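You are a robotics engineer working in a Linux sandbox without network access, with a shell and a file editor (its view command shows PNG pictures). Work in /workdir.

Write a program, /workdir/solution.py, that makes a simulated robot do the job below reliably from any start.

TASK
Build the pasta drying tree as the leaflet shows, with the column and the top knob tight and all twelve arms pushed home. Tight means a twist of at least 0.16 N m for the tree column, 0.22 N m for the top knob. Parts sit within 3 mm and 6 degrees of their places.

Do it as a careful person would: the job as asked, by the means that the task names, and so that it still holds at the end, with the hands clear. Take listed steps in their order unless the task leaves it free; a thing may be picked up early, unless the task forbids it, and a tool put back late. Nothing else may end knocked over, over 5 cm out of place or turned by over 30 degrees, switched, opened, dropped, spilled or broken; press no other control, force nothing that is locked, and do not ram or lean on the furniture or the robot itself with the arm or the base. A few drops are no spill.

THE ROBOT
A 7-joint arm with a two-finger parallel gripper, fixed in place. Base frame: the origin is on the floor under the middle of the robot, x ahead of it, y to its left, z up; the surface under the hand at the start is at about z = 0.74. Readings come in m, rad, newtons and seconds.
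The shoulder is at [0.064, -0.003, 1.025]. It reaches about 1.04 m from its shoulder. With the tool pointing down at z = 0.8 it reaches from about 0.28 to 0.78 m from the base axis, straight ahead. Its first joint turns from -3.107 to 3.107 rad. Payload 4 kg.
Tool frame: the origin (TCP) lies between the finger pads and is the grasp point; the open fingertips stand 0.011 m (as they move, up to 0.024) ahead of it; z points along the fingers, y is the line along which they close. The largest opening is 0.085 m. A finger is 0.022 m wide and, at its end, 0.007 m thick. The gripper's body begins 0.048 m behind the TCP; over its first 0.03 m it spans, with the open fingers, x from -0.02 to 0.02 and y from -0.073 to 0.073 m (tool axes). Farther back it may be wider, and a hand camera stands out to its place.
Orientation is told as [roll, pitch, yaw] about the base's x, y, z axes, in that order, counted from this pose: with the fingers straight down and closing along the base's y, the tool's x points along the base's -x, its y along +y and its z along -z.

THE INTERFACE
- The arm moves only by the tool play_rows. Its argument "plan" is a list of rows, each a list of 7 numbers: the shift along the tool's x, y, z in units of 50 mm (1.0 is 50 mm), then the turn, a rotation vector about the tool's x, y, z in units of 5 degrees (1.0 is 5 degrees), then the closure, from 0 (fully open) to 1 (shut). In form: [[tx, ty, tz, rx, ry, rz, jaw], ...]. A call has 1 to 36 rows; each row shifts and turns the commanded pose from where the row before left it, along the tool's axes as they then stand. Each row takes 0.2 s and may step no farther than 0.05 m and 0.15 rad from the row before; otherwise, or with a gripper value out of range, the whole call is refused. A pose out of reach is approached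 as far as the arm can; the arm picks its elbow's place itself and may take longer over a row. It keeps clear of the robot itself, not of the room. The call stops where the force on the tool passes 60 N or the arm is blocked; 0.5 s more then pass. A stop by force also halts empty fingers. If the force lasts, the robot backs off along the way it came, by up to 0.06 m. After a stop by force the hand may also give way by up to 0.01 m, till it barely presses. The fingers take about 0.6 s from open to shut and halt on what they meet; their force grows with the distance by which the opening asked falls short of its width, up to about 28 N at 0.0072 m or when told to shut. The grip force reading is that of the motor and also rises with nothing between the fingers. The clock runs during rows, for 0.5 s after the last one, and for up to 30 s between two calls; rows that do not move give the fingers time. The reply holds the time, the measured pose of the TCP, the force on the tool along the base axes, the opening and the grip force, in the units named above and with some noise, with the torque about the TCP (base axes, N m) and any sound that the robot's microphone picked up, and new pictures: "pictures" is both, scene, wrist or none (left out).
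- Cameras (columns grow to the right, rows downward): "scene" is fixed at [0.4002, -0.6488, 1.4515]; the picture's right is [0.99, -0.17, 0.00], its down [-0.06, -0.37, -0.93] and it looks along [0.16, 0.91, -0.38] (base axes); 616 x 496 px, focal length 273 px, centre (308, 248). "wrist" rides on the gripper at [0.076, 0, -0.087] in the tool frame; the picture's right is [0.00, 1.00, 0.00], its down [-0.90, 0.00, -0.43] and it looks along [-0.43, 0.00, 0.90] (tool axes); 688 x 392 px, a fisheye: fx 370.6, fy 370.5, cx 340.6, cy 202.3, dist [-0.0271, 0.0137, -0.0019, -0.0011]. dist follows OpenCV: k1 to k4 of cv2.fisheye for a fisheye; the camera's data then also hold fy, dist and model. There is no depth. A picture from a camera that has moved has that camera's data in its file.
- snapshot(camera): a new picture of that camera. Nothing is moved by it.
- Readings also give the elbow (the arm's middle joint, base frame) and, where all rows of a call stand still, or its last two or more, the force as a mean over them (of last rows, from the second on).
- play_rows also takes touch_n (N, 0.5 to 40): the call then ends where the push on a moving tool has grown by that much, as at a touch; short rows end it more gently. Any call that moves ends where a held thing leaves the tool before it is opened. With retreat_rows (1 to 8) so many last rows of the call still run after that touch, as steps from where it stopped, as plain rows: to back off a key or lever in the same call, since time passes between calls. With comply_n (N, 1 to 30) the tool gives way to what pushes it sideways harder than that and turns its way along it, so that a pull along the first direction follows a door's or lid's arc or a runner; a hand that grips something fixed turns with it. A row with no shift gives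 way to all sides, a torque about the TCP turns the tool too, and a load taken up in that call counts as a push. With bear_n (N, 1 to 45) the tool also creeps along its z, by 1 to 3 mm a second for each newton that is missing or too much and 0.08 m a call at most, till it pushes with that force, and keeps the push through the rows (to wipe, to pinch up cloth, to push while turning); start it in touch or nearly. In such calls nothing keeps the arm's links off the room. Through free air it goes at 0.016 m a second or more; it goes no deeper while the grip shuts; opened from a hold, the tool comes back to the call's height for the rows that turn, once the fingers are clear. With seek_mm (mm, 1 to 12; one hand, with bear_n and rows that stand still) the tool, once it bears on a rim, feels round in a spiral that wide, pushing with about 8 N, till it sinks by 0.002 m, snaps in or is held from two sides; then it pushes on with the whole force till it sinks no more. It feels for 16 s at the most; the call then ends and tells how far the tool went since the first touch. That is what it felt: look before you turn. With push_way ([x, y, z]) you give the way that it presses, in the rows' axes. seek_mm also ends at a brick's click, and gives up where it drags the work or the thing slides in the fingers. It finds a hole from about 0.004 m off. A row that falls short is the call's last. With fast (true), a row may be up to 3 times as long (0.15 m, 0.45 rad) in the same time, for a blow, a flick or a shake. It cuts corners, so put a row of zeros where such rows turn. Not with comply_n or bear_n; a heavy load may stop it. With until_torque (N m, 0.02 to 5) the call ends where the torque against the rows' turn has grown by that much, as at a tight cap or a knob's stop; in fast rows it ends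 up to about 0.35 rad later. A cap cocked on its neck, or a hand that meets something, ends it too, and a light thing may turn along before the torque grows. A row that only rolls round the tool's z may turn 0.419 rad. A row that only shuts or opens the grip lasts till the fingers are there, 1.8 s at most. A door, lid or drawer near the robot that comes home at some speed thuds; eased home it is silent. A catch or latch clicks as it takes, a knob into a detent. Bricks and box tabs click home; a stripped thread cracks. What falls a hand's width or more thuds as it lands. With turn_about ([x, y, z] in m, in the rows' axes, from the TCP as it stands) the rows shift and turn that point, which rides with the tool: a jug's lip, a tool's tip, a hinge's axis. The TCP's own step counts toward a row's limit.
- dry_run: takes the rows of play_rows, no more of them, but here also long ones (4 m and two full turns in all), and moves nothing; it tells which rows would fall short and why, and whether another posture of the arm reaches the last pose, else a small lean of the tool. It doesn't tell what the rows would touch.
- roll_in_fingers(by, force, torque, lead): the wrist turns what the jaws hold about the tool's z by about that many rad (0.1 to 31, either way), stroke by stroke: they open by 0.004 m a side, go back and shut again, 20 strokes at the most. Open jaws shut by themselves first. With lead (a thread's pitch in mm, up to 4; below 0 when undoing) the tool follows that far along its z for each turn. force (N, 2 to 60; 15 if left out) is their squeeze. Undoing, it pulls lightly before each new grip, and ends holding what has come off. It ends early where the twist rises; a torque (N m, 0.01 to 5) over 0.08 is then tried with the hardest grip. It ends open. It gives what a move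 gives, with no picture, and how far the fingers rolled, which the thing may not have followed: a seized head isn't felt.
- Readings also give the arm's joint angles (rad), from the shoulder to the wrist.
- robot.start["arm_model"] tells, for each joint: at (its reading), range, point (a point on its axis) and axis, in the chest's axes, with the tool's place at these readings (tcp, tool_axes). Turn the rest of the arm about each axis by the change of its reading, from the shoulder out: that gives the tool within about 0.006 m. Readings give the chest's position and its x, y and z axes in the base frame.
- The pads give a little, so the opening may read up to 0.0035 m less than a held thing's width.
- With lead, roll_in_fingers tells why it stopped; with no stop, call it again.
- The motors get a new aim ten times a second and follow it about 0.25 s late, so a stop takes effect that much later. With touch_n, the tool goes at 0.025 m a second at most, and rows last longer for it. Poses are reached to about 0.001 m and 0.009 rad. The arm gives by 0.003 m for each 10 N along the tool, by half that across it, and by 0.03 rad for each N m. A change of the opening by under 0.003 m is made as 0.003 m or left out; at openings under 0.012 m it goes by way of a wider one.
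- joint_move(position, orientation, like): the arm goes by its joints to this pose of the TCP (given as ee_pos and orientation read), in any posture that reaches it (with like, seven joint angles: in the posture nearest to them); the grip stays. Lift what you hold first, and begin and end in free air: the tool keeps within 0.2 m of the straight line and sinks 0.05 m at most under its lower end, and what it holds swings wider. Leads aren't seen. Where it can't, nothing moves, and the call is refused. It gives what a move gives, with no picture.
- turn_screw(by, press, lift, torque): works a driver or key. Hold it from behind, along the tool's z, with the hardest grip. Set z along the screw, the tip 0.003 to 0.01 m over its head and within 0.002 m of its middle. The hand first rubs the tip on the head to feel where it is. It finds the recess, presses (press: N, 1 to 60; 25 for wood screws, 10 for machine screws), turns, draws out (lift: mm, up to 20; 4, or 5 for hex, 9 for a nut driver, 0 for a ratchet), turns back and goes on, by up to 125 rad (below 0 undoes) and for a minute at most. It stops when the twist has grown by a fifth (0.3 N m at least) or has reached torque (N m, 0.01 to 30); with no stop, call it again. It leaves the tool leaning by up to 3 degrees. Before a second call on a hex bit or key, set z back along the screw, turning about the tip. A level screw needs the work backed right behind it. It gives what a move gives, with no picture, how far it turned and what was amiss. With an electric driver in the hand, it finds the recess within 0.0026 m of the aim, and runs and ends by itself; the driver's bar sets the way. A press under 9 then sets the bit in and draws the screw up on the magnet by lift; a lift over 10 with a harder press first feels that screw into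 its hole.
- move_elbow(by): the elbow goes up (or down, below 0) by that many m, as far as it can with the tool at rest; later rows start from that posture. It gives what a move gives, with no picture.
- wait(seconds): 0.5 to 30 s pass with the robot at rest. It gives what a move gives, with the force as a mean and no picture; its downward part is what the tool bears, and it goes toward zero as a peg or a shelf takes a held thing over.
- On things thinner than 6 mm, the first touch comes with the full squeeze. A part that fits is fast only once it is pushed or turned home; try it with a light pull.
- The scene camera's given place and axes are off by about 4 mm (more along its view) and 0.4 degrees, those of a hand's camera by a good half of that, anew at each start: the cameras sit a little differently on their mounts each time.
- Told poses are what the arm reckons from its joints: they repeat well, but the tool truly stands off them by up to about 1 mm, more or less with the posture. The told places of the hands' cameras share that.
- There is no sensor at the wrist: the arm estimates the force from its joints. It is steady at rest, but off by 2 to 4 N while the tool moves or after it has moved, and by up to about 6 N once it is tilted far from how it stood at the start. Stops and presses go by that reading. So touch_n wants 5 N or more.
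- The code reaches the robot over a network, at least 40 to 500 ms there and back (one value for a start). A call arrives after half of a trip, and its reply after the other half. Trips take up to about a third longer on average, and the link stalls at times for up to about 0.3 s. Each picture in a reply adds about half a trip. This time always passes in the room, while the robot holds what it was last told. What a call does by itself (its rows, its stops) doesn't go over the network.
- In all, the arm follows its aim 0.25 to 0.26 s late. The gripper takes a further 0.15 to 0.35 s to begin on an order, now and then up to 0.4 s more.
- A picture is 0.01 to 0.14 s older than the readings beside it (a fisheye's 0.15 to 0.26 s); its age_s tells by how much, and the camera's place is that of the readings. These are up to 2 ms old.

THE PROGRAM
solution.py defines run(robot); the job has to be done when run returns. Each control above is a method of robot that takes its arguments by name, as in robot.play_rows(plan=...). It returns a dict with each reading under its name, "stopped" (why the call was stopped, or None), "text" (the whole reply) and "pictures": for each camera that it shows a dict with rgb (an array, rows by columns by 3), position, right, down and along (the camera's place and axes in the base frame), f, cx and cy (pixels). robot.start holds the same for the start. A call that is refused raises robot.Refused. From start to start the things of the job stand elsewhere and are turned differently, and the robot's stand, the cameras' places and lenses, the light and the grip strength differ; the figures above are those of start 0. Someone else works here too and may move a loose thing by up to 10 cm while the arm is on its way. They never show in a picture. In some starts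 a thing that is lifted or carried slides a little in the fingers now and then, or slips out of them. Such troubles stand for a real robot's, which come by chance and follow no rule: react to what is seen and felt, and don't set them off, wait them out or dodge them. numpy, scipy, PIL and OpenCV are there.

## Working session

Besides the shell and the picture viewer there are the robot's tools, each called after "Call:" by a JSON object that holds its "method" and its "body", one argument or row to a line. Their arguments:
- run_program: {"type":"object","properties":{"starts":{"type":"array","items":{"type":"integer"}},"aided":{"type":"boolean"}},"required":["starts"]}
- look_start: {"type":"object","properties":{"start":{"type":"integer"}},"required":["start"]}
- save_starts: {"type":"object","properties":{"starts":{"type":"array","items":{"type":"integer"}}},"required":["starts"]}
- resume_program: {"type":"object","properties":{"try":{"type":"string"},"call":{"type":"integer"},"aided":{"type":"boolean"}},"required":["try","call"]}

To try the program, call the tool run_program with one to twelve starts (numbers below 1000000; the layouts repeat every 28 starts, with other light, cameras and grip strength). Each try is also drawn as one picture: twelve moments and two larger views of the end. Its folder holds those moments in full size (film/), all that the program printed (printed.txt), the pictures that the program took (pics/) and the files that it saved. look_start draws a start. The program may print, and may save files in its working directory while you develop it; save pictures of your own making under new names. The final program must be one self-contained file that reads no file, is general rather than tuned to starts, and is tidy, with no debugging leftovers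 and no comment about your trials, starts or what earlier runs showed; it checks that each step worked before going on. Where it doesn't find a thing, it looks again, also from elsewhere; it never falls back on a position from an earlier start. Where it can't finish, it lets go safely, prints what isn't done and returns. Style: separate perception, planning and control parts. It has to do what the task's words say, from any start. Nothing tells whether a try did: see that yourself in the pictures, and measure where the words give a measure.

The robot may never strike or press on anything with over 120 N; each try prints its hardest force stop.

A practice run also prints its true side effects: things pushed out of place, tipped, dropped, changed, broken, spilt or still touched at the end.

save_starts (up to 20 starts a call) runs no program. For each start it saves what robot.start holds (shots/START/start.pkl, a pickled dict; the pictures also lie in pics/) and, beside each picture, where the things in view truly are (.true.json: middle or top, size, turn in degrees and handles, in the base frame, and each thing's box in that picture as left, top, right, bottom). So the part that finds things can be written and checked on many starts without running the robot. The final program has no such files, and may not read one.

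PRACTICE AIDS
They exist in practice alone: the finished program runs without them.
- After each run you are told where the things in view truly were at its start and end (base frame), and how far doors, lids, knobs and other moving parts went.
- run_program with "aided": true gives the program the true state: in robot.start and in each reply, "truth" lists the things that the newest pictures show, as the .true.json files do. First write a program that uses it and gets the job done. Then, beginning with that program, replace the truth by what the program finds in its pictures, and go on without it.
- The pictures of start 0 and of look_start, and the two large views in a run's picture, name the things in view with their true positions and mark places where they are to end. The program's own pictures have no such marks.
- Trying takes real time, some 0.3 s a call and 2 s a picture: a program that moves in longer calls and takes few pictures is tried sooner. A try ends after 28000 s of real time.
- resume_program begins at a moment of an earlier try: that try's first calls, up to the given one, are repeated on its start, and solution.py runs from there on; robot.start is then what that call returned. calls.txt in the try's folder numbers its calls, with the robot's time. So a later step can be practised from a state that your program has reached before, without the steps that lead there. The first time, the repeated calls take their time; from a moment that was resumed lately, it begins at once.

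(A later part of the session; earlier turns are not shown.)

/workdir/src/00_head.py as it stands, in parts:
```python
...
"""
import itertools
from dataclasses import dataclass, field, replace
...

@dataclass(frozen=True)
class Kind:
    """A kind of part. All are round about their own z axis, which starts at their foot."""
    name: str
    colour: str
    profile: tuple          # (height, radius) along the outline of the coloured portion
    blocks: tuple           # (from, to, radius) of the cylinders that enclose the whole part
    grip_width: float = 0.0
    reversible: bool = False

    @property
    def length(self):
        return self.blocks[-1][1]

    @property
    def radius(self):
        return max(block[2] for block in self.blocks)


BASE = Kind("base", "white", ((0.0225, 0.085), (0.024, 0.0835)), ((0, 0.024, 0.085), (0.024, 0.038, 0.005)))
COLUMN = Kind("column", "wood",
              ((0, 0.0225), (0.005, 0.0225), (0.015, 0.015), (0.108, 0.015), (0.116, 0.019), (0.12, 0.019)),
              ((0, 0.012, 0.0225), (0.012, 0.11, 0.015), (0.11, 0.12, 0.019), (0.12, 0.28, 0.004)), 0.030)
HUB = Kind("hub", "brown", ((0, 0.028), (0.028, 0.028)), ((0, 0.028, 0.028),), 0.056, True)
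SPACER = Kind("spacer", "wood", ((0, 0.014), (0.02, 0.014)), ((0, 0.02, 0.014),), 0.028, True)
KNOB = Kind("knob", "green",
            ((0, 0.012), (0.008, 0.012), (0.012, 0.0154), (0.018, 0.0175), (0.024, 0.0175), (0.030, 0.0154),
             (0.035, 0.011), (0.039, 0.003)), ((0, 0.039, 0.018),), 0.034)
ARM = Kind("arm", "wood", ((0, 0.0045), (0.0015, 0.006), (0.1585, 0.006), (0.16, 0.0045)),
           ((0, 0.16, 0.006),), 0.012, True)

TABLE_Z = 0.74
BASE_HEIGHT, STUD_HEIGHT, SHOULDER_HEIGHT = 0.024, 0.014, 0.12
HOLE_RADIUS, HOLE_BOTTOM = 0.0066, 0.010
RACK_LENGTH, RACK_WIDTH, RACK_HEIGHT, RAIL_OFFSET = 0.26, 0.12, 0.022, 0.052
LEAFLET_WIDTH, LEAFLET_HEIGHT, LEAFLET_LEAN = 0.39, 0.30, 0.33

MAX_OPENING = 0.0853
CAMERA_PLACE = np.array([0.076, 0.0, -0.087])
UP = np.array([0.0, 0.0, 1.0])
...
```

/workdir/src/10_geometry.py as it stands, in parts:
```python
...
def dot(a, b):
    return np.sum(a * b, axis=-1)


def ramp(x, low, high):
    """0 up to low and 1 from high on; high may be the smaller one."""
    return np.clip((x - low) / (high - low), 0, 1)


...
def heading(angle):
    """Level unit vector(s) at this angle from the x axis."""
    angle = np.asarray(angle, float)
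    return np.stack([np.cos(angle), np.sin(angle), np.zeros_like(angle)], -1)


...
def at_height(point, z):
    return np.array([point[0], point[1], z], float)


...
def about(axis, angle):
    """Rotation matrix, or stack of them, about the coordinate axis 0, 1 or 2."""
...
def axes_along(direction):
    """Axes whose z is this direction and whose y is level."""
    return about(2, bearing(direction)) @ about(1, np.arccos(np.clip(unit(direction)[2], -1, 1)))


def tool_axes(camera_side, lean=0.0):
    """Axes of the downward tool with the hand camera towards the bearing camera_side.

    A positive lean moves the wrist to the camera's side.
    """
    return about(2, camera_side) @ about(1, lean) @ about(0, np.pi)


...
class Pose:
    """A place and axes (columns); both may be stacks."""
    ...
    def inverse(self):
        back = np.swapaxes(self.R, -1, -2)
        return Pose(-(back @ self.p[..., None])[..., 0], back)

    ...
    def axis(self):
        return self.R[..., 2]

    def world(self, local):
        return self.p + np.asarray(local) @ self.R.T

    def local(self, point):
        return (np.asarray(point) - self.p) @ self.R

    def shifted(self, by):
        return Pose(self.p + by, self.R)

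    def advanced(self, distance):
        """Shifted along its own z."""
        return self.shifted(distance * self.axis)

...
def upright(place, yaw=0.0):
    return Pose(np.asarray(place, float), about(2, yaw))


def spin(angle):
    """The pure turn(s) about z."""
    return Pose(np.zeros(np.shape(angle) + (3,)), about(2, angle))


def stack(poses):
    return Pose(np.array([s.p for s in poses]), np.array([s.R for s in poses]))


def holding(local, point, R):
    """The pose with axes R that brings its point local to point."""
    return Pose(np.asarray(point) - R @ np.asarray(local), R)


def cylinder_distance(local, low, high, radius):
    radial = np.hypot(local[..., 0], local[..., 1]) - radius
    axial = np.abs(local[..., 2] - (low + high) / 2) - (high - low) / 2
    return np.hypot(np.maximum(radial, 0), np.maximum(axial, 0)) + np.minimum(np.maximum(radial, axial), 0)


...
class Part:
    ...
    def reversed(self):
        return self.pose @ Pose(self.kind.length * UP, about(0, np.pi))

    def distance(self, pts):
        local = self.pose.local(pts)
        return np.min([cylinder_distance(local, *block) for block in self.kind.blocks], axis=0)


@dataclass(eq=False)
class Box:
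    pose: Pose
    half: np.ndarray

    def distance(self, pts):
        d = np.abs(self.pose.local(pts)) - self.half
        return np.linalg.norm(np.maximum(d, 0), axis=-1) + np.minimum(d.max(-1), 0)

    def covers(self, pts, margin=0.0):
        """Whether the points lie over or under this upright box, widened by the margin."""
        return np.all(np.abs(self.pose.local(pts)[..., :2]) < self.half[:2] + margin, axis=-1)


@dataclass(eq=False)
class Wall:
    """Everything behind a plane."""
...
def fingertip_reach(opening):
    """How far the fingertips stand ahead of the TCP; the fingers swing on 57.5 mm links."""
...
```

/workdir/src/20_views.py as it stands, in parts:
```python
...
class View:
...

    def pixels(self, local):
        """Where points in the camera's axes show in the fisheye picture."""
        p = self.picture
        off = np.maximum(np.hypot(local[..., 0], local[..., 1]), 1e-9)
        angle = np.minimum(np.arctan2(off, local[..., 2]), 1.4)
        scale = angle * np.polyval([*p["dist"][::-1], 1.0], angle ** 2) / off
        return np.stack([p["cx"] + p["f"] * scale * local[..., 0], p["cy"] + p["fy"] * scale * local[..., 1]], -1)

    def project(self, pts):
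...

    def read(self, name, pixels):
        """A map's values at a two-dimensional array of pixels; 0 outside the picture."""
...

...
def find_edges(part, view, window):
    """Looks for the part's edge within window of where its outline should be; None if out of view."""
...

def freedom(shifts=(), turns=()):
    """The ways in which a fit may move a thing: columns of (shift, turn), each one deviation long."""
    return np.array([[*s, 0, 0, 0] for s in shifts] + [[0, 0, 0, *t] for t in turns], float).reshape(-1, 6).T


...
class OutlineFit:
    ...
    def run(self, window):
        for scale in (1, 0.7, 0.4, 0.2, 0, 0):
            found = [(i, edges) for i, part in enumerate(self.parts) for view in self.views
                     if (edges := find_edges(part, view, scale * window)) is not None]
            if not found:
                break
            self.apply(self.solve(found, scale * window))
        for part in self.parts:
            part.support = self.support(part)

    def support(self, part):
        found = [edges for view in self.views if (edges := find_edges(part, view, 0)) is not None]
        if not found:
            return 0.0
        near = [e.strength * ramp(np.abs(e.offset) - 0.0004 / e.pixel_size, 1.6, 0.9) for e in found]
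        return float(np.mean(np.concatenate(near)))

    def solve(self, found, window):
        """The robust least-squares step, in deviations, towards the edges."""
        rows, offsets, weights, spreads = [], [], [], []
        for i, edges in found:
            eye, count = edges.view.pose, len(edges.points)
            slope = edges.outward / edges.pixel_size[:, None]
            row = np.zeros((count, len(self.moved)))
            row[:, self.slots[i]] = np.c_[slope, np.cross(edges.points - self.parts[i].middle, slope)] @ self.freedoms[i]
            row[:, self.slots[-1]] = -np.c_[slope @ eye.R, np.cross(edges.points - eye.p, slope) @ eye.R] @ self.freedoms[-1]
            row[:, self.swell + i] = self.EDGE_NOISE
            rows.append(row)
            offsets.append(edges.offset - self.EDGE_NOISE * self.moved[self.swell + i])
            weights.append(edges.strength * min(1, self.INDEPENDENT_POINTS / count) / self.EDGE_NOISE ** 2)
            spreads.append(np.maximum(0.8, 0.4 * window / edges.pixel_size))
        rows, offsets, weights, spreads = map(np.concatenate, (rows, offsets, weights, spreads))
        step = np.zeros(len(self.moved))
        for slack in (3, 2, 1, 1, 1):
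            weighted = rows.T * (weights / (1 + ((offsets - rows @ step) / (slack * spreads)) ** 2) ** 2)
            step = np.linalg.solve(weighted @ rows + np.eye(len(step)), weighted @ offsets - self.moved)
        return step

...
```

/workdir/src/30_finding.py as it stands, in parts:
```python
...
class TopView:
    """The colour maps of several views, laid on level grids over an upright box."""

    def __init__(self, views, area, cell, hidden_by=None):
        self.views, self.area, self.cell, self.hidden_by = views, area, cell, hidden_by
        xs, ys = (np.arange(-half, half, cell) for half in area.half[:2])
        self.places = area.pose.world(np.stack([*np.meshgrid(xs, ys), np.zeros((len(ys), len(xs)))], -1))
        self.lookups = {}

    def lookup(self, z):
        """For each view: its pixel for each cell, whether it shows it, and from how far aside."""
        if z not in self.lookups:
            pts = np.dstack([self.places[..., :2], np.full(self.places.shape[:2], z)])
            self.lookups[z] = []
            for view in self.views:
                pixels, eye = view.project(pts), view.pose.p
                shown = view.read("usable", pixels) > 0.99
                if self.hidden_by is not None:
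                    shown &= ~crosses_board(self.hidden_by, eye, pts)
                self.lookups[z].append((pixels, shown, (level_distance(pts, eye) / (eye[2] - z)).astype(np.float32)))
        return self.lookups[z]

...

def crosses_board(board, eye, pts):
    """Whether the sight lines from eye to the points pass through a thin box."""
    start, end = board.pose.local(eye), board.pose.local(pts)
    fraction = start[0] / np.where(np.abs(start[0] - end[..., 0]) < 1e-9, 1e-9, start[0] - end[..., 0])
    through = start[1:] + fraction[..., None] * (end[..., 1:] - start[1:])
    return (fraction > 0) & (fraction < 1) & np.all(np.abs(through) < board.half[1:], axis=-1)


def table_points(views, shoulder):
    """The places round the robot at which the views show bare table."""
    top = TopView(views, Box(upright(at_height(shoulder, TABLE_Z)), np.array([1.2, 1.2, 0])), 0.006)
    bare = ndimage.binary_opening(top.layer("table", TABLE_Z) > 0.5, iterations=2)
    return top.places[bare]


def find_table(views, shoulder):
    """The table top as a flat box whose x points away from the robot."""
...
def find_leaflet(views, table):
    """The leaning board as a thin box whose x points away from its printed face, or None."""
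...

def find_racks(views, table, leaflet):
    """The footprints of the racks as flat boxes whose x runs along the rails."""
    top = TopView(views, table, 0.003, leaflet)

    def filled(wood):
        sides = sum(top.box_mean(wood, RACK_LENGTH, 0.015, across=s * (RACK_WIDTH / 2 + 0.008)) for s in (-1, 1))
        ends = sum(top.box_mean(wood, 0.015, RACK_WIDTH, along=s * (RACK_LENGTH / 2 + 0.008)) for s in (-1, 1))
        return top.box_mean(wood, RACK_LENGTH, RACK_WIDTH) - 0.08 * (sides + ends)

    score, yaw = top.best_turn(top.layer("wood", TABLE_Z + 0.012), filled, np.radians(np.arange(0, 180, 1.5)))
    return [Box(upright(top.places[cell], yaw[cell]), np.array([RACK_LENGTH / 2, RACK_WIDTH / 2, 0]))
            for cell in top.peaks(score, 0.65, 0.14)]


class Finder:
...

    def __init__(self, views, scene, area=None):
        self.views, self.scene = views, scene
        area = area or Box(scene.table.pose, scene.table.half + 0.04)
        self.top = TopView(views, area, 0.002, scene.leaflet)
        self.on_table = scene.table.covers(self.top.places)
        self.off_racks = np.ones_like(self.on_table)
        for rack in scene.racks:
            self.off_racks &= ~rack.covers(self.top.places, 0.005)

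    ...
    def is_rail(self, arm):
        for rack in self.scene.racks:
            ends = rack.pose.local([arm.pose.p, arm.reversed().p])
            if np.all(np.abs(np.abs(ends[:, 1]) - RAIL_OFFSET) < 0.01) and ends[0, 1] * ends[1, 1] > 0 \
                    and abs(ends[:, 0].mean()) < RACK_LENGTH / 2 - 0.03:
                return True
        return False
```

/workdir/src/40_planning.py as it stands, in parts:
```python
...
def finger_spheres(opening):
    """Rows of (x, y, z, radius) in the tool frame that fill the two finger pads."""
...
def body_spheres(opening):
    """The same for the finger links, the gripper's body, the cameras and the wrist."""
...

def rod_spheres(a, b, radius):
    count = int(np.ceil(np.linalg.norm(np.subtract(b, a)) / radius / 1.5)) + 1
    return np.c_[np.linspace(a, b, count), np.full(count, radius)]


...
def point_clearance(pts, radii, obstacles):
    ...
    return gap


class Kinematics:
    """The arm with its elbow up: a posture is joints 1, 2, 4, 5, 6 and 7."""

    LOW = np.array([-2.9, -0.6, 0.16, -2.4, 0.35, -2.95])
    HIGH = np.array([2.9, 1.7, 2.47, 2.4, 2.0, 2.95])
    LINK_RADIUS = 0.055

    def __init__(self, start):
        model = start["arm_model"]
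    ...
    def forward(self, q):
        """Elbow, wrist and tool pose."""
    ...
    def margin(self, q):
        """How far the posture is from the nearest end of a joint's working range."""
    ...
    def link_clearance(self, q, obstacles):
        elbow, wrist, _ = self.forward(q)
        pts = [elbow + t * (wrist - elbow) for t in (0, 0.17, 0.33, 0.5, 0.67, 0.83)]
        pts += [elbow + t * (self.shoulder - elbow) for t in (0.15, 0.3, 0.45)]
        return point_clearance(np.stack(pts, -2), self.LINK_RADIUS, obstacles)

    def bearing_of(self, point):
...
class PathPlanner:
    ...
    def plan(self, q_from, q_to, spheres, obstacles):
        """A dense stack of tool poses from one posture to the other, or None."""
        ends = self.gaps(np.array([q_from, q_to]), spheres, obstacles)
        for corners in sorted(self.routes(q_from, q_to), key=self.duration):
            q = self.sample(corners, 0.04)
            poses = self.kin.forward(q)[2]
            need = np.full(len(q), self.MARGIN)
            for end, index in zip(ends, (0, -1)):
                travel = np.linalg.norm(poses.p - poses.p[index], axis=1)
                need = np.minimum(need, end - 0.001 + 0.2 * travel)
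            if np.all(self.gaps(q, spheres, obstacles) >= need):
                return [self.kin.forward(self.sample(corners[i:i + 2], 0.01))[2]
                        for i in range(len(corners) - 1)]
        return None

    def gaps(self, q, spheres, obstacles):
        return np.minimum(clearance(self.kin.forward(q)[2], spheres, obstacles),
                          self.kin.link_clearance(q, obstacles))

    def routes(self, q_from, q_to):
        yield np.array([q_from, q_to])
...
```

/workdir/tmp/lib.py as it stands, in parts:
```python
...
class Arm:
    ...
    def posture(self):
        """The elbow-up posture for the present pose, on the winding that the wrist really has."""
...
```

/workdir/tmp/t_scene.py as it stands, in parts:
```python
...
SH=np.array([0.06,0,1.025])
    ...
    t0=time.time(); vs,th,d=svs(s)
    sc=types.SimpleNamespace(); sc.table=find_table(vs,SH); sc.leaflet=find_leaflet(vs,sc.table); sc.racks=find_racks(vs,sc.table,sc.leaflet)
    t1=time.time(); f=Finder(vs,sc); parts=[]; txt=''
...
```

```bash
cd /workdir && python3 - <<'EOF'
s=open('/workdir/src/00_head.py').read()
a=s.index('BASE = Kind('); b=s.index('TABLE_Z =')
s=s[:a]+'''BASE = Kind("base", "white", ((0.021, 0.085), (0.024, 0.082)), ((0, 0.024, 0.085), (0.024, 0.038, 0.005)))
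COLUMN = Kind("column", "wood",
              ((0, 0.026), (0.008, 0.026), (0.022, 0.015), (0.108, 0.015), (0.116, 0.02), (0.12, 0.02)),
              ((0, 0.02, 0.026), (0.02, 0.11, 0.015), (0.11, 0.12, 0.02), (0.12, 0.28, 0.004)), 0.030)
ROD = Kind("rod", "usable", ((0, 0.004), (0.16, 0.004)), ((0, 0.16, 0.004),), 0.008)
HUB = Kind("hub", "brown", ((0, 0.028), (0.028, 0.028)), ((0, 0.028, 0.028),), 0.056, True)
SPACER = Kind("spacer", "wood", ((0, 0.014), (0.02, 0.014)), ((0, 0.02, 0.014),), 0.028, True)
KNOB = Kind("knob", "green",
            ((0, 0.012), (0.008, 0.012), (0.012, 0.0154), (0.018, 0.0175), (0.024, 0.0175), (0.030, 0.0154),
             (0.035, 0.011), (0.039, 0.003)), ((0, 0.039, 0.018),), 0.034)
ARM = Kind("arm", "wood", ((0, 0.0045), (0.0015, 0.006), (0.1585, 0.006), (0.16, 0.0045)),
           ((0, 0.16, 0.006),), 0.012, True)

'''+s[b:]
s=s.replace("LEAFLET_WIDTH, LEAFLET_HEIGHT, LEAFLET_LEAN = 0.39,","LEAFLET_WIDTH, LEAFLET_HEIGHT, LEAFLET_LEAN = 0.42,")
s=s.replace("RACK_LENGTH, RACK_WIDTH, RACK_HEIGHT, RAIL_OFFSET = 0.26, 0.12, 0.022, 0.052","KNOB_CENTRE = 0.021\nRACK_LENGTH, RACK_WIDTH, RACK_HEIGHT, RACK_FLOOR, RAIL_OFFSET = 0.26, 0.12, 0.022, 0.006, 0.052")
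s=s.replace("MAX_OPENING = 0.0853","MAX_OPENING, PAD_WIDTH = 0.0853, 0.022")
open('/workdir/src/00_head.py','w').write(s)

s=open('/workdir/src/10_geometry.py').read()
s=s.replace('''        return np.min([cylinder_distance(local, *block) for block in self.kind.blocks], axis=0)
''','''        return np.min([cylinder_distance(local, *block) for block in self.kind.blocks], axis=0)

    def hulls(self):
        """Sets of points whose convex hulls enclose the part."""
        round_ = heading(np.linspace(0, 2 * np.pi, 12, endpoint=False))
        return [self.pose.world(np.vstack([(radius + 0.003) * round_ + z * UP for z in np.linspace(low, high, 4)]))
                for low, high, radius in self.kind.blocks]

    def spheres(self):
        """Rows of (x, y, z, radius) that enclose the part."""
        rows = []
        for low, high, radius in self.kind.blocks:
            inset = min(radius, high - low) / 2
            heights = np.linspace(low + inset, high - inset, int((high - low) / max(radius, 0.008) / 1.5) + 1)
            rows += [(*self.pose.advanced(z).p, radius) for z in heights]
        return np.array(rows)
''')
s=s.replace('''    def covers(self, pts, margin=0.0):''','''    def hulls(self):
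        return [self.pose.world(self.half * list(itertools.product(np.linspace(-1, 1, 5), repeat=3)))]

    def covers(self, pts, margin=0.0):''')
open('/workdir/src/10_geometry.py','w').write(s)

s=open('/workdir/src/20_views.py').read()
s=s.replace('''    def pixels(self, local):''','''    def without(self, shapes):
        """This view with the pixels that the shapes take up marked as unusable."""
        other, mask = copy.copy(self), self.maps["usable"].copy()
        for points in itertools.chain(*(shape.hulls() for shape in shapes)):
            cv2.fillConvexPoly(mask, cv2.convexHull(np.round(self.project(points)).astype(np.int32)), 0.0)
        other.maps = {**self.maps, "usable": mask}
        return other

    def pixels(self, local):''')
open('/workdir/src/20_views.py','w').write(s)

s=open('/workdir/src/30_finding.py').read()
a=s.index('def crosses_board'); b=s.index('def table_points')
s=s[:a]+s[b:]
s=s.replace('''    def __init__(self, views, area, cell, hidden_by=None):
        self.views, self.area, self.cell, self.hidden_by = views, area, cell, hidden_by''','''    def __init__(self, views, area, cell):
        self.views, self.area, self.cell = views, area, cell''')
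s=s.replace('''                if self.hidden_by is not None:
                    shown &= ~crosses_board(self.hidden_by, eye, pts)
''','')
s=s.replace("def find_racks(views, table, leaflet):","def find_racks(views, table):").replace("TopView(views, table, 0.003, leaflet)","TopView(views, table, 0.003)")
s=s.replace('''    def __init__(self, views, scene, area=None):
        self.views, self.scene = views, scene
        area = area or Box(scene.table.pose, scene.table.half + 0.04)
        self.top = TopView(views, area, 0.002, scene.leaflet)''','''    def __init__(self, views, scene):
        self.views, self.scene = [view.without(scene.screens()) for view in views], scene
        self.top = TopView(self.views, Box(scene.table.pose, scene.table.half + 0.04), 0.002)''')
s+='''@dataclass
class Scene:
    """All that is known about the room: the fixed things, the tree so far and the loose parts."""
    shoulder: np.ndarray
    table: Box
    leaflet: Box
    racks: list
    base: Part = None
    mounted: list = field(default_factory=list)
    loose: list = field(default_factory=list)

    def of_kind(self, kind):
        return [part for part in self.loose if part.kind is kind]

    def screens(self):
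        """The tall things, which hide the table behind them."""
        return self.mounted + ([self.leaflet] if self.leaflet else [])

    def grounds(self):
        """What parts lie on; fingers may come very near to it."""
        floors = [Box(rack.pose, rack.half + RACK_FLOOR * UP) for rack in self.racks]
        return [Wall(TABLE_Z * UP, UP)] + floors

    def uprights(self, *without):
        """The other obstacles. Past the table's ends and its far edge there may be walls."""
        pose, half = self.table.pose, self.table.half
        walls = [Wall(pose.world(half * way), -pose.R @ way) for way in np.array([(1, 0, 0), (0, 1, 0), (0, -1, 0)])]
        rails = [Box(rack.pose @ upright((0, side * RAIL_OFFSET, 0)), np.array([RACK_LENGTH / 2, 0.007, RACK_HEIGHT]))
                 for rack in self.racks for side in (-1, 1)]
        robot = Box(upright(at_height(self.shoulder, TABLE_Z)), np.array([0.05, 0.05, 0.34]))
        parts = [part for part in [self.base] + self.loose if part]
        return walls + rails + [robot] + [thing for thing in parts + self.screens() if thing not in without]

    def obstacles(self, *without):
        return self.grounds() + self.uprights(*without)


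'''
open('/workdir/src/30_finding.py','w').write(s)
s=open('/workdir/src/00_head.py').read().replace("import itertools","import copy\nimport itertools")
open('/workdir/src/00_head.py','w').write(s)

s=open('/workdir/src/40_planning.py').read()
a=s.index('def rod_spheres'); b=s.index('class Kinematics')
s=s[:a]+'''def carried(poses, spheres):
    return poses.p[..., None, :] + spheres[:, :3] @ np.swapaxes(poses.R, -1, -2)


def clearance(pts, radii, obstacles):
    """For each set of spheres the smallest gap to the obstacles; gaps over 5 cm are not told apart."""
    gap = np.full(len(pts), 0.05)
    centres = pts.mean(1)
    spans = (np.linalg.norm(pts - centres[:, None], axis=-1) + radii).max(1)
    for shape in obstacles:
        near = shape.distance(centres) - spans < gap
        if near.any():
            gap[near] = np.minimum(gap[near], (shape.distance(pts[near]) - radii).min(-1))
    return gap


'''+s[b:]
s=s.replace('''        return point_clearance(np.stack(pts, -2), self.LINK_RADIUS, obstacles)
''','''        return clearance(np.stack(pts, -2), self.LINK_RADIUS, obstacles)

    def gaps(self, q, spheres, obstacles):
        """The least room between the arm with these spheres on its tool, the obstacles and itself."""
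        elbow, _, poses = self.forward(q)
        pts, upper = carried(poses, spheres), (elbow - self.shoulder)[:, None]
        along = np.clip(dot(pts - self.shoulder, upper) / self.upper ** 2, 0, 1)
        own = np.linalg.norm(pts - self.shoulder - along[..., None] * upper, axis=-1) - spheres[:, 3] - self.LINK_RADIUS
        return np.min([own.min(1), clearance(pts, spheres[:, 3], obstacles), self.link_clearance(q, obstacles)], 0)
''')
s=s.replace('''    def gaps(self, q, spheres, obstacles):
        return np.minimum(clearance(self.kin.forward(q)[2], spheres, obstacles),
                          self.kin.link_clearance(q, obstacles))

''','').replace("self.gaps(","self.kin.gaps(")
open('/workdir/src/40_planning.py','w').write(s)
EOF
cat > src/50_grasps.py <<'EOF'
# ======================================================================================
# Planning: grasps
# ======================================================================================

def grasp(kind, lean, out, level, camera_high=False):
    """The tool's pose in a part's frame, with the wrist leaning from the part's z towards its x.

    The middle of the fingertips stands at x = out and z = level.
    """
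    axes = tool_axes(0.0, lean) @ about(2, np.pi * camera_high)
    return holding(fingertip_reach(kind.grip_width) * UP, (out, 0, level), axes)


def grasp_choices(kind):
    """A stack of grasps for this kind of part, and how much each is disliked."""
    choices = []
    if kind is ARM:
        for tilt, level, bite, high in itertools.product(
                np.arange(-0.6, 0.61, 0.15), (0.08, 0.095, 0.11, 0.125, 0.145), (0.002, 0.004, 0.009), (True, False)):
            out = PAD_WIDTH / 2 * abs(np.sin(tilt)) - bite
            cost = 0.5 * abs(tilt) + 4 * abs(level - 0.1) + 0.3 * (not high) + 0.3 * (bite < 0.003) + 0.05 * (bite < 0.005)
            choices.append((grasp(kind, np.pi / 2 + tilt, out, level, high), cost))
    elif kind is COLUMN:
        for lean, level in itertools.product((0.7, 0.85, 1.05, 1.3), (0.055, 0.07)):
            choices.append((grasp(kind, lean, -0.009, level), 0.3 * abs(lean - 0.85) + 3 * abs(level - 0.07)))
    elif kind is KNOB:
        for lean, high in itertools.product((0.0, 0.25, 0.5, 0.8), (False, True)):
            level = KNOB_CENTRE - 0.012 * np.cos(lean) + 0.003 * np.sin(lean)
            choices.append((grasp(kind, lean, -0.008 * np.sin(lean), level, high), lean + 0.05 * high))
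    else:
        for lean, depth, high in itertools.product((0.0, 0.35, 0.65, 0.8, 0.95), (0.009, 0.004), (False, True)):
            level = 0.004 + PAD_WIDTH / 2 * np.sin(lean)
            cost = 0.5 * abs(lean - 0.8) + 0.1 * (depth < 0.005) + 0.3 * high
            choices.append((grasp(kind, lean, -depth * np.sin(lean), level, high), cost))
    return stack([pose for pose, _ in choices]), np.array([cost for _, cost in choices])


def open_width(kind):
    """The opening with which the fingers come up to a part."""
    return kind.grip_width + (0.014 if kind is ARM else 0.022)


def turned_frames(pose, rolls):
    """The pose turned about its z: all round if it stands, else by the rolls from x up."""
    if abs(pose.axis[2]) > 0.7:
        return pose @ spin(np.radians(np.arange(0, 360, 15)))
    return Pose(pose.p, axes_along(pose.axis)) @ spin(np.pi + np.array(rolls))


@dataclass
class Target:
    """A place for a part: its pose there, and the straight way in as the shift back out."""
    pose: Pose
    way_out: np.ndarray
    keyed: bool = False     # only quarter turns about its z are alike


@dataclass
class Pick:
    part: Part
    frame: Pose             # the part's pose, turned or reversed so that the grasp applies
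    grasp: Pose
    score: float

    @property
    def tool(self):
        return self.frame @ self.grasp


class GraspPlanner:
    """Rates tool poses: an ease of 1 is comfortable, one of 0 or less is not possible."""

    BACK_OFF, LIFT = 0.08, 0.06
    PICK_ROLLS = (0, -0.1, 0.1, -0.2, 0.2, -0.4, 0.4)
    PLACE_ROLLS = (0, -0.25, 0.25, -0.5, 0.5, -0.8, 0.8)

    def __init__(self, kinematics, scene):
        self.kin, self.scene = kinematics, scene

    def ease(self, stations, without=()):
        """The least ease over the stations, which are pairs of a stack of poses and an opening."""
        shape = stations[0][0].p.shape[:-1]
        flat = [Pose(poses.p.reshape(-1, 3), np.broadcast_to(poses.R, shape + (3, 3)).reshape(-1, 3, 3))
                for poses, _ in stations]
        postures = [self.kin.inverse(poses) for poses in flat]
        ease = np.minimum(1, np.min([self.kin.margin(q) for q in postures], 0) / 0.25)
        ease[np.ptp([q[:, 5] for q in postures], axis=0) > np.pi] = -1
        grounds, uprights = self.scene.grounds(), self.scene.uprights(*without)
        for poses, q, (_, opening) in zip(flat, postures, stations):
            alive = np.flatnonzero(ease > 0)
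            if len(alive):
                fingers = finger_spheres(opening)
                pts = carried(poses[alive], fingers)
                ease[alive] = np.min([
                    ease[alive],
                    (clearance(pts, fingers[:, 3], grounds) - 0.0008) / 0.001,
                    (clearance(pts, fingers[:, 3], uprights) - 0.001) / 0.005,
                    (self.kin.gaps(q[alive], body_spheres(opening), grounds + uprights) - 0.003) / 0.012], 0)
        return ease.reshape(shape)

    def pick_ease(self, part, frames, grasps):
        poses, wide, shut = frames[None] @ grasps[:, None], open_width(part.kind), part.kind.grip_width
        return self.ease([(poses, shut), (poses, wide), (poses.advanced(-0.03), wide),
                          (poses.advanced(-self.BACK_OFF), wide), (poses.shifted(self.LIFT * UP), shut)], [part])

    def place_ease(self, kind, target, frames, grasps):
        poses, wide, shut = frames[None] @ grasps[:, None], open_width(kind), kind.grip_width
        return self.ease([(poses, wide), (poses.shifted(target.way_out), shut),
                          (poses.shifted(target.way_out / 2), shut), (poses.advanced(-0.05), wide)])

    def placing_table(self, kind, targets):
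        """For each grasp the ease of the best target; a keyed part may turn out to have any yaw."""
        grasps, best = grasp_choices(kind)[0], []
        for target in targets:
            ease = self.place_ease(kind, target, turned_frames(target.pose, self.PLACE_ROLLS), grasps)
            best.append(ease.reshape(len(ease), 4, -1).max(1).min(1) if target.keyed else ease.max(1))
        return np.max(best, 0)

    def best_pick(self, part, placing, posture):
        """The best pick of the part, given the ease of placing it with each grasp; or None."""
        grasps, costs = grasp_choices(part.kind)
        useful = np.flatnonzero(placing > 0)
        ends = [part.pose] + ([part.reversed()] if part.kind.reversible and not part.standing else [])
        best = None
        for end in ends if len(useful) else ():
            frames = turned_frames(end, self.PICK_ROLLS)
            ease, later = self.pick_ease(part, frames, grasps[useful]), placing[useful, None]
            roll = self.kin.inverse(frames[None] @ grasps[useful][:, None])[..., 5]
            score = np.minimum(ease, later) + 0.3 * (ease + later) - costs[useful, None] - 0.01 * np.abs(roll - posture[5])
            score -= 0.0 if part.standing else 0.5 * np.abs(self.PICK_ROLLS)
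            score[ease <= 0] = -np.inf
            g, f = np.unravel_index(np.argmax(score), score.shape)
            if ease[g, f] > 0 and (best is None or score[g, f] > best.score):
                best = Pick(part, frames[f], grasps[useful[g]], float(score[g, f]))
        return best

    def placings(self, kind, held, targets, posture):
        """Pairs of a target and the tool's pose there for the grasp held, best first."""
        options = []
        for target in targets:
            quarters = target.pose @ spin(np.arange(4) * np.pi / 2)
            frames = quarters if target.keyed else turned_frames(target.pose, self.PLACE_ROLLS)
            poses = frames @ held
            ease = self.place_ease(kind, target, frames, stack([held]))[0]
            score = ease - 0.02 * np.abs(self.kin.inverse(poses)[:, 5] - posture[5]) - 0.3 * (1 + poses.axis[:, 2])
            options += [(score[i], target, poses[i]) for i in np.flatnonzero(ease > 0)]
        return [option[1:] for option in sorted(options, key=lambda option: -option[0])]


def hole_targets(axis, level, yaw):
    """The places of the four arms of a hub."""
    centre = at_height(axis, hub_foot(level) + HUB.length / 2)
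    ways = heading(yaw + np.arange(4) * np.pi / 2)
    return [Target(Pose(centre + HOLE_BOTTOM * way, axes_along(way)), 0.03 * way) for way in ways]


def hub_foot(level):
    return TABLE_Z + BASE_HEIGHT + SHOULDER_HEIGHT + level * (HUB.length + SPACER.length)


EOF
python3 - <<'EOF'
s=open('/workdir/tmp/t_scene.py').read()
s=s.replace("sc=types.SimpleNamespace(); sc.table=find_table(vs,SH); sc.leaflet=find_leaflet(vs,sc.table); sc.racks=find_racks(vs,sc.table,sc.leaflet)","tb=find_table(vs,SH); lf=find_leaflet(vs,tb); sc=Scene(SH,tb,lf,find_racks([v.without([lf]) for v in vs],tb))")
open('/workdir/tmp/t_scene.py','w').write(s)

s=open('/workdir/src/20_views.py').read()
a=s.index("    def support(self, part):"); b=s.index("    def solve(self")
s=s[:a]+s[b:]
s=s.replace("part.support = self.support(part)","part.support = support(part, self.views)")
s=s.replace('''def freedom(shifts''','''def support(part, views):
    """The share of the outline that lies on edges; for an arm, of each of its stretches as well."""
    found = [edges for view in views if (edges := find_edges(part, view, 0)) is not None]
    if not found:
        return 0.0
    hits = np.concatenate([e.strength * ramp(np.abs(e.offset) - 0.0004 / e.pixel_size, 1.6, 0.9) for e in found])
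    if part.kind is not ARM:
        return float(hits.mean())
    stretch = np.digitize(part.pose.local(np.vstack([e.points for e in found]))[:, 2], (0.001, 0.03, 0.13, 0.159))
    worst = min(hits[stretch == i].mean() for i in np.unique(stretch))
    return float(min(hits.mean(), 0.25 + worst))


def freedom(shifts''')
open('/workdir/src/20_views.py','w').write(s)
s=open('/workdir/src/30_finding.py').read()
s=s.replace("and abs(ends[:, 0].mean()) < RACK_LENGTH / 2 - 0.03:","and abs(ends[:, 0].mean()) < RACK_LENGTH / 2 + 0.02:")
open('/workdir/src/30_finding.py','w').write(s)
s=open('/workdir/tmp/t_scene.py').read()
s=s.replace("ps[-3:]","ps[9:]")
open('/workdir/tmp/t_scene.py','w').write(s)
EOF
./build.sh exp/survey.py; python3 tmp/t_scene.py "range(14)" | cut -c1-330
```

```text
0 1.5s 6.1s table [0.72 1.42] edge 0.28 left 0.67 racks 2  base1:61 column1:96 hub3:83,76,70 spacer3:87,82,76 knob1:68 arm12:62,61,52 MISS drying arm [0.196, 0.773, 0.746] MISS drying arm [0.435, 0.631, 0.746] [2.1 1.7 3.5]
1 1.0s 4.7s table [0.71 1.4 ] edge 0.17 left 0.67 racks 2  base1:81 column1:93 hub3:88,81,75 spacer3:100,100,98 knob1:90 arm12:83,81,60 MISS drying arm [0.552, 0.53, 0.749] MISS drying arm [0.306, 0.411, 0.746] [61.8  4.7  4.4]
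2 1.3s 6.5s table [0.71 1.41] edge 0.17 left 0.63 racks 2  base1:84 column1:82 hub3:87,80,80 spacer5:99,96,93,50,45 knob1:99 arm12:87,83,67 [0.6 0.4 1.4]
3 1.6s 6.5s table [0.7 1.4] edge 0.28 left 0.61 racks 2  base1:91 column0: hub3:79,74,73 spacer5:91,89,88,46,45 knob1:79 arm11:68,65 MISS drying arm [0.521, 0.009, 0.746] [1.5 1.6 3.7]
4 1.4s 5.3s table [0.7 1.4] edge 0.26 left 0.73 racks 2  base1:93 column1:95 hub3:87,80,76 spacer5:100,100,94,48,47 knob1:92 arm14:75,72,66,55,46 [0.6 0.9 1. ]
5 1.4s 5.6s table [0.7  1.41] edge 0.22 left 0.78 racks 2  base1:62 column1:79 hub3:85,85,83 spacer4:97,94,93,48 knob1:93 arm12:72,68,58 [1.2 1.4 2.1]
6 1.5s 5.8s table [0.7 1.4] edge 0.17 left 0.77 racks 2  base1:99 column1:93 hub3:89,86,78 spacer4:100,100,100,49 knob1:98 arm11:57,51 MISS drying arm [0.399, -0.174, 0.755] [28.4 32.6  2.8]
7 1.0s 5.5s table [0.7 1.4] edge 0.23 left 0.62 racks 2  base1:88 column1:92 hub3:89,79,72 spacer3:92,91,87 knob1:95 arm12:76,61,47 [0.9 0.9 1.9]
8 1.3s 7.3s table [0.7 1.4] edge 0.17 left 0.62 racks 2  base1:80 column1:83 hub3:75,74,72 spacer3:89,88,87 knob1:76 arm13:71,67,61,47 MISS drying arm [0.436, 0.429, 0.746] MISS drying arm [0.673, -0.05, 0.746] [0.8 1.2 3.4]
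9 1.3s 5.7s table [0.71 1.41] edge 0.23 left 0.77 racks 2  base1:68 column1:74 hub3:85,85,71 spacer4:93,93,87,49 knob1:87 arm12:87,79,76 MISS drying arm [0.674, 0.048, 0.746] MISS drying arm [0.319, 0.278, 0.746] [1.1 1.5 3.6]
10 1.4s 6.3s table [0.7 1.4] edge 0.17 left 0.77 racks 2  base1:86 column1:82 hub3:69,65,62 spacer3:85,81,79 knob1:72 arm13:68,66,63,59 MISS drying arm [0.616, 0.573, 0.746] [1.8 1.7 2.6]
11 1.6s 6.5s table [0.71 1.4 ] edge 0.28 left 0.76 racks 2  base1:88 column1:77 hub3:77,70,68 spacer4:87,86,78,50 knob1:71 arm12:82,78,77 MISS drying arm [0.105, 0.74, 0.762] MISS drying arm [0.135, 0.71, 0.762] MISS drying arm [0.166, 0.68, 0.762] MISS drying arm [0.11, 0.834, 0.746] [1.8 1.8 3.2]
12 1.2s 6.3s table [0.7  1.39] edge 0.23 left 0.65 racks 2  base1:90 column1:79 hub3:71,69,66 spacer4:92,89,86,48 knob1:65 arm10:64 MISS drying arm [0.15, 0.639, 0.762] MISS drying arm [0.18, 0.607, 0.762] MISS drying arm [-0.013, 0.553, 0.746] MISS drying arm [0.612, 0.013, 0.746] [39.1 36.1  4.3]
13 1.5s 6.2s table [0.7 1.4] edge 0.23 left 0.76 racks 2  base1:87 column1:95 hub3:78,73,71 spacer4:95,92,92,46 knob1:77 arm12:71,71,58 MISS drying arm [0.13, 0.699, 0.762] MISS drying arm [0.445, 0.108, 0.746] [1.3 2.  4.1]
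```

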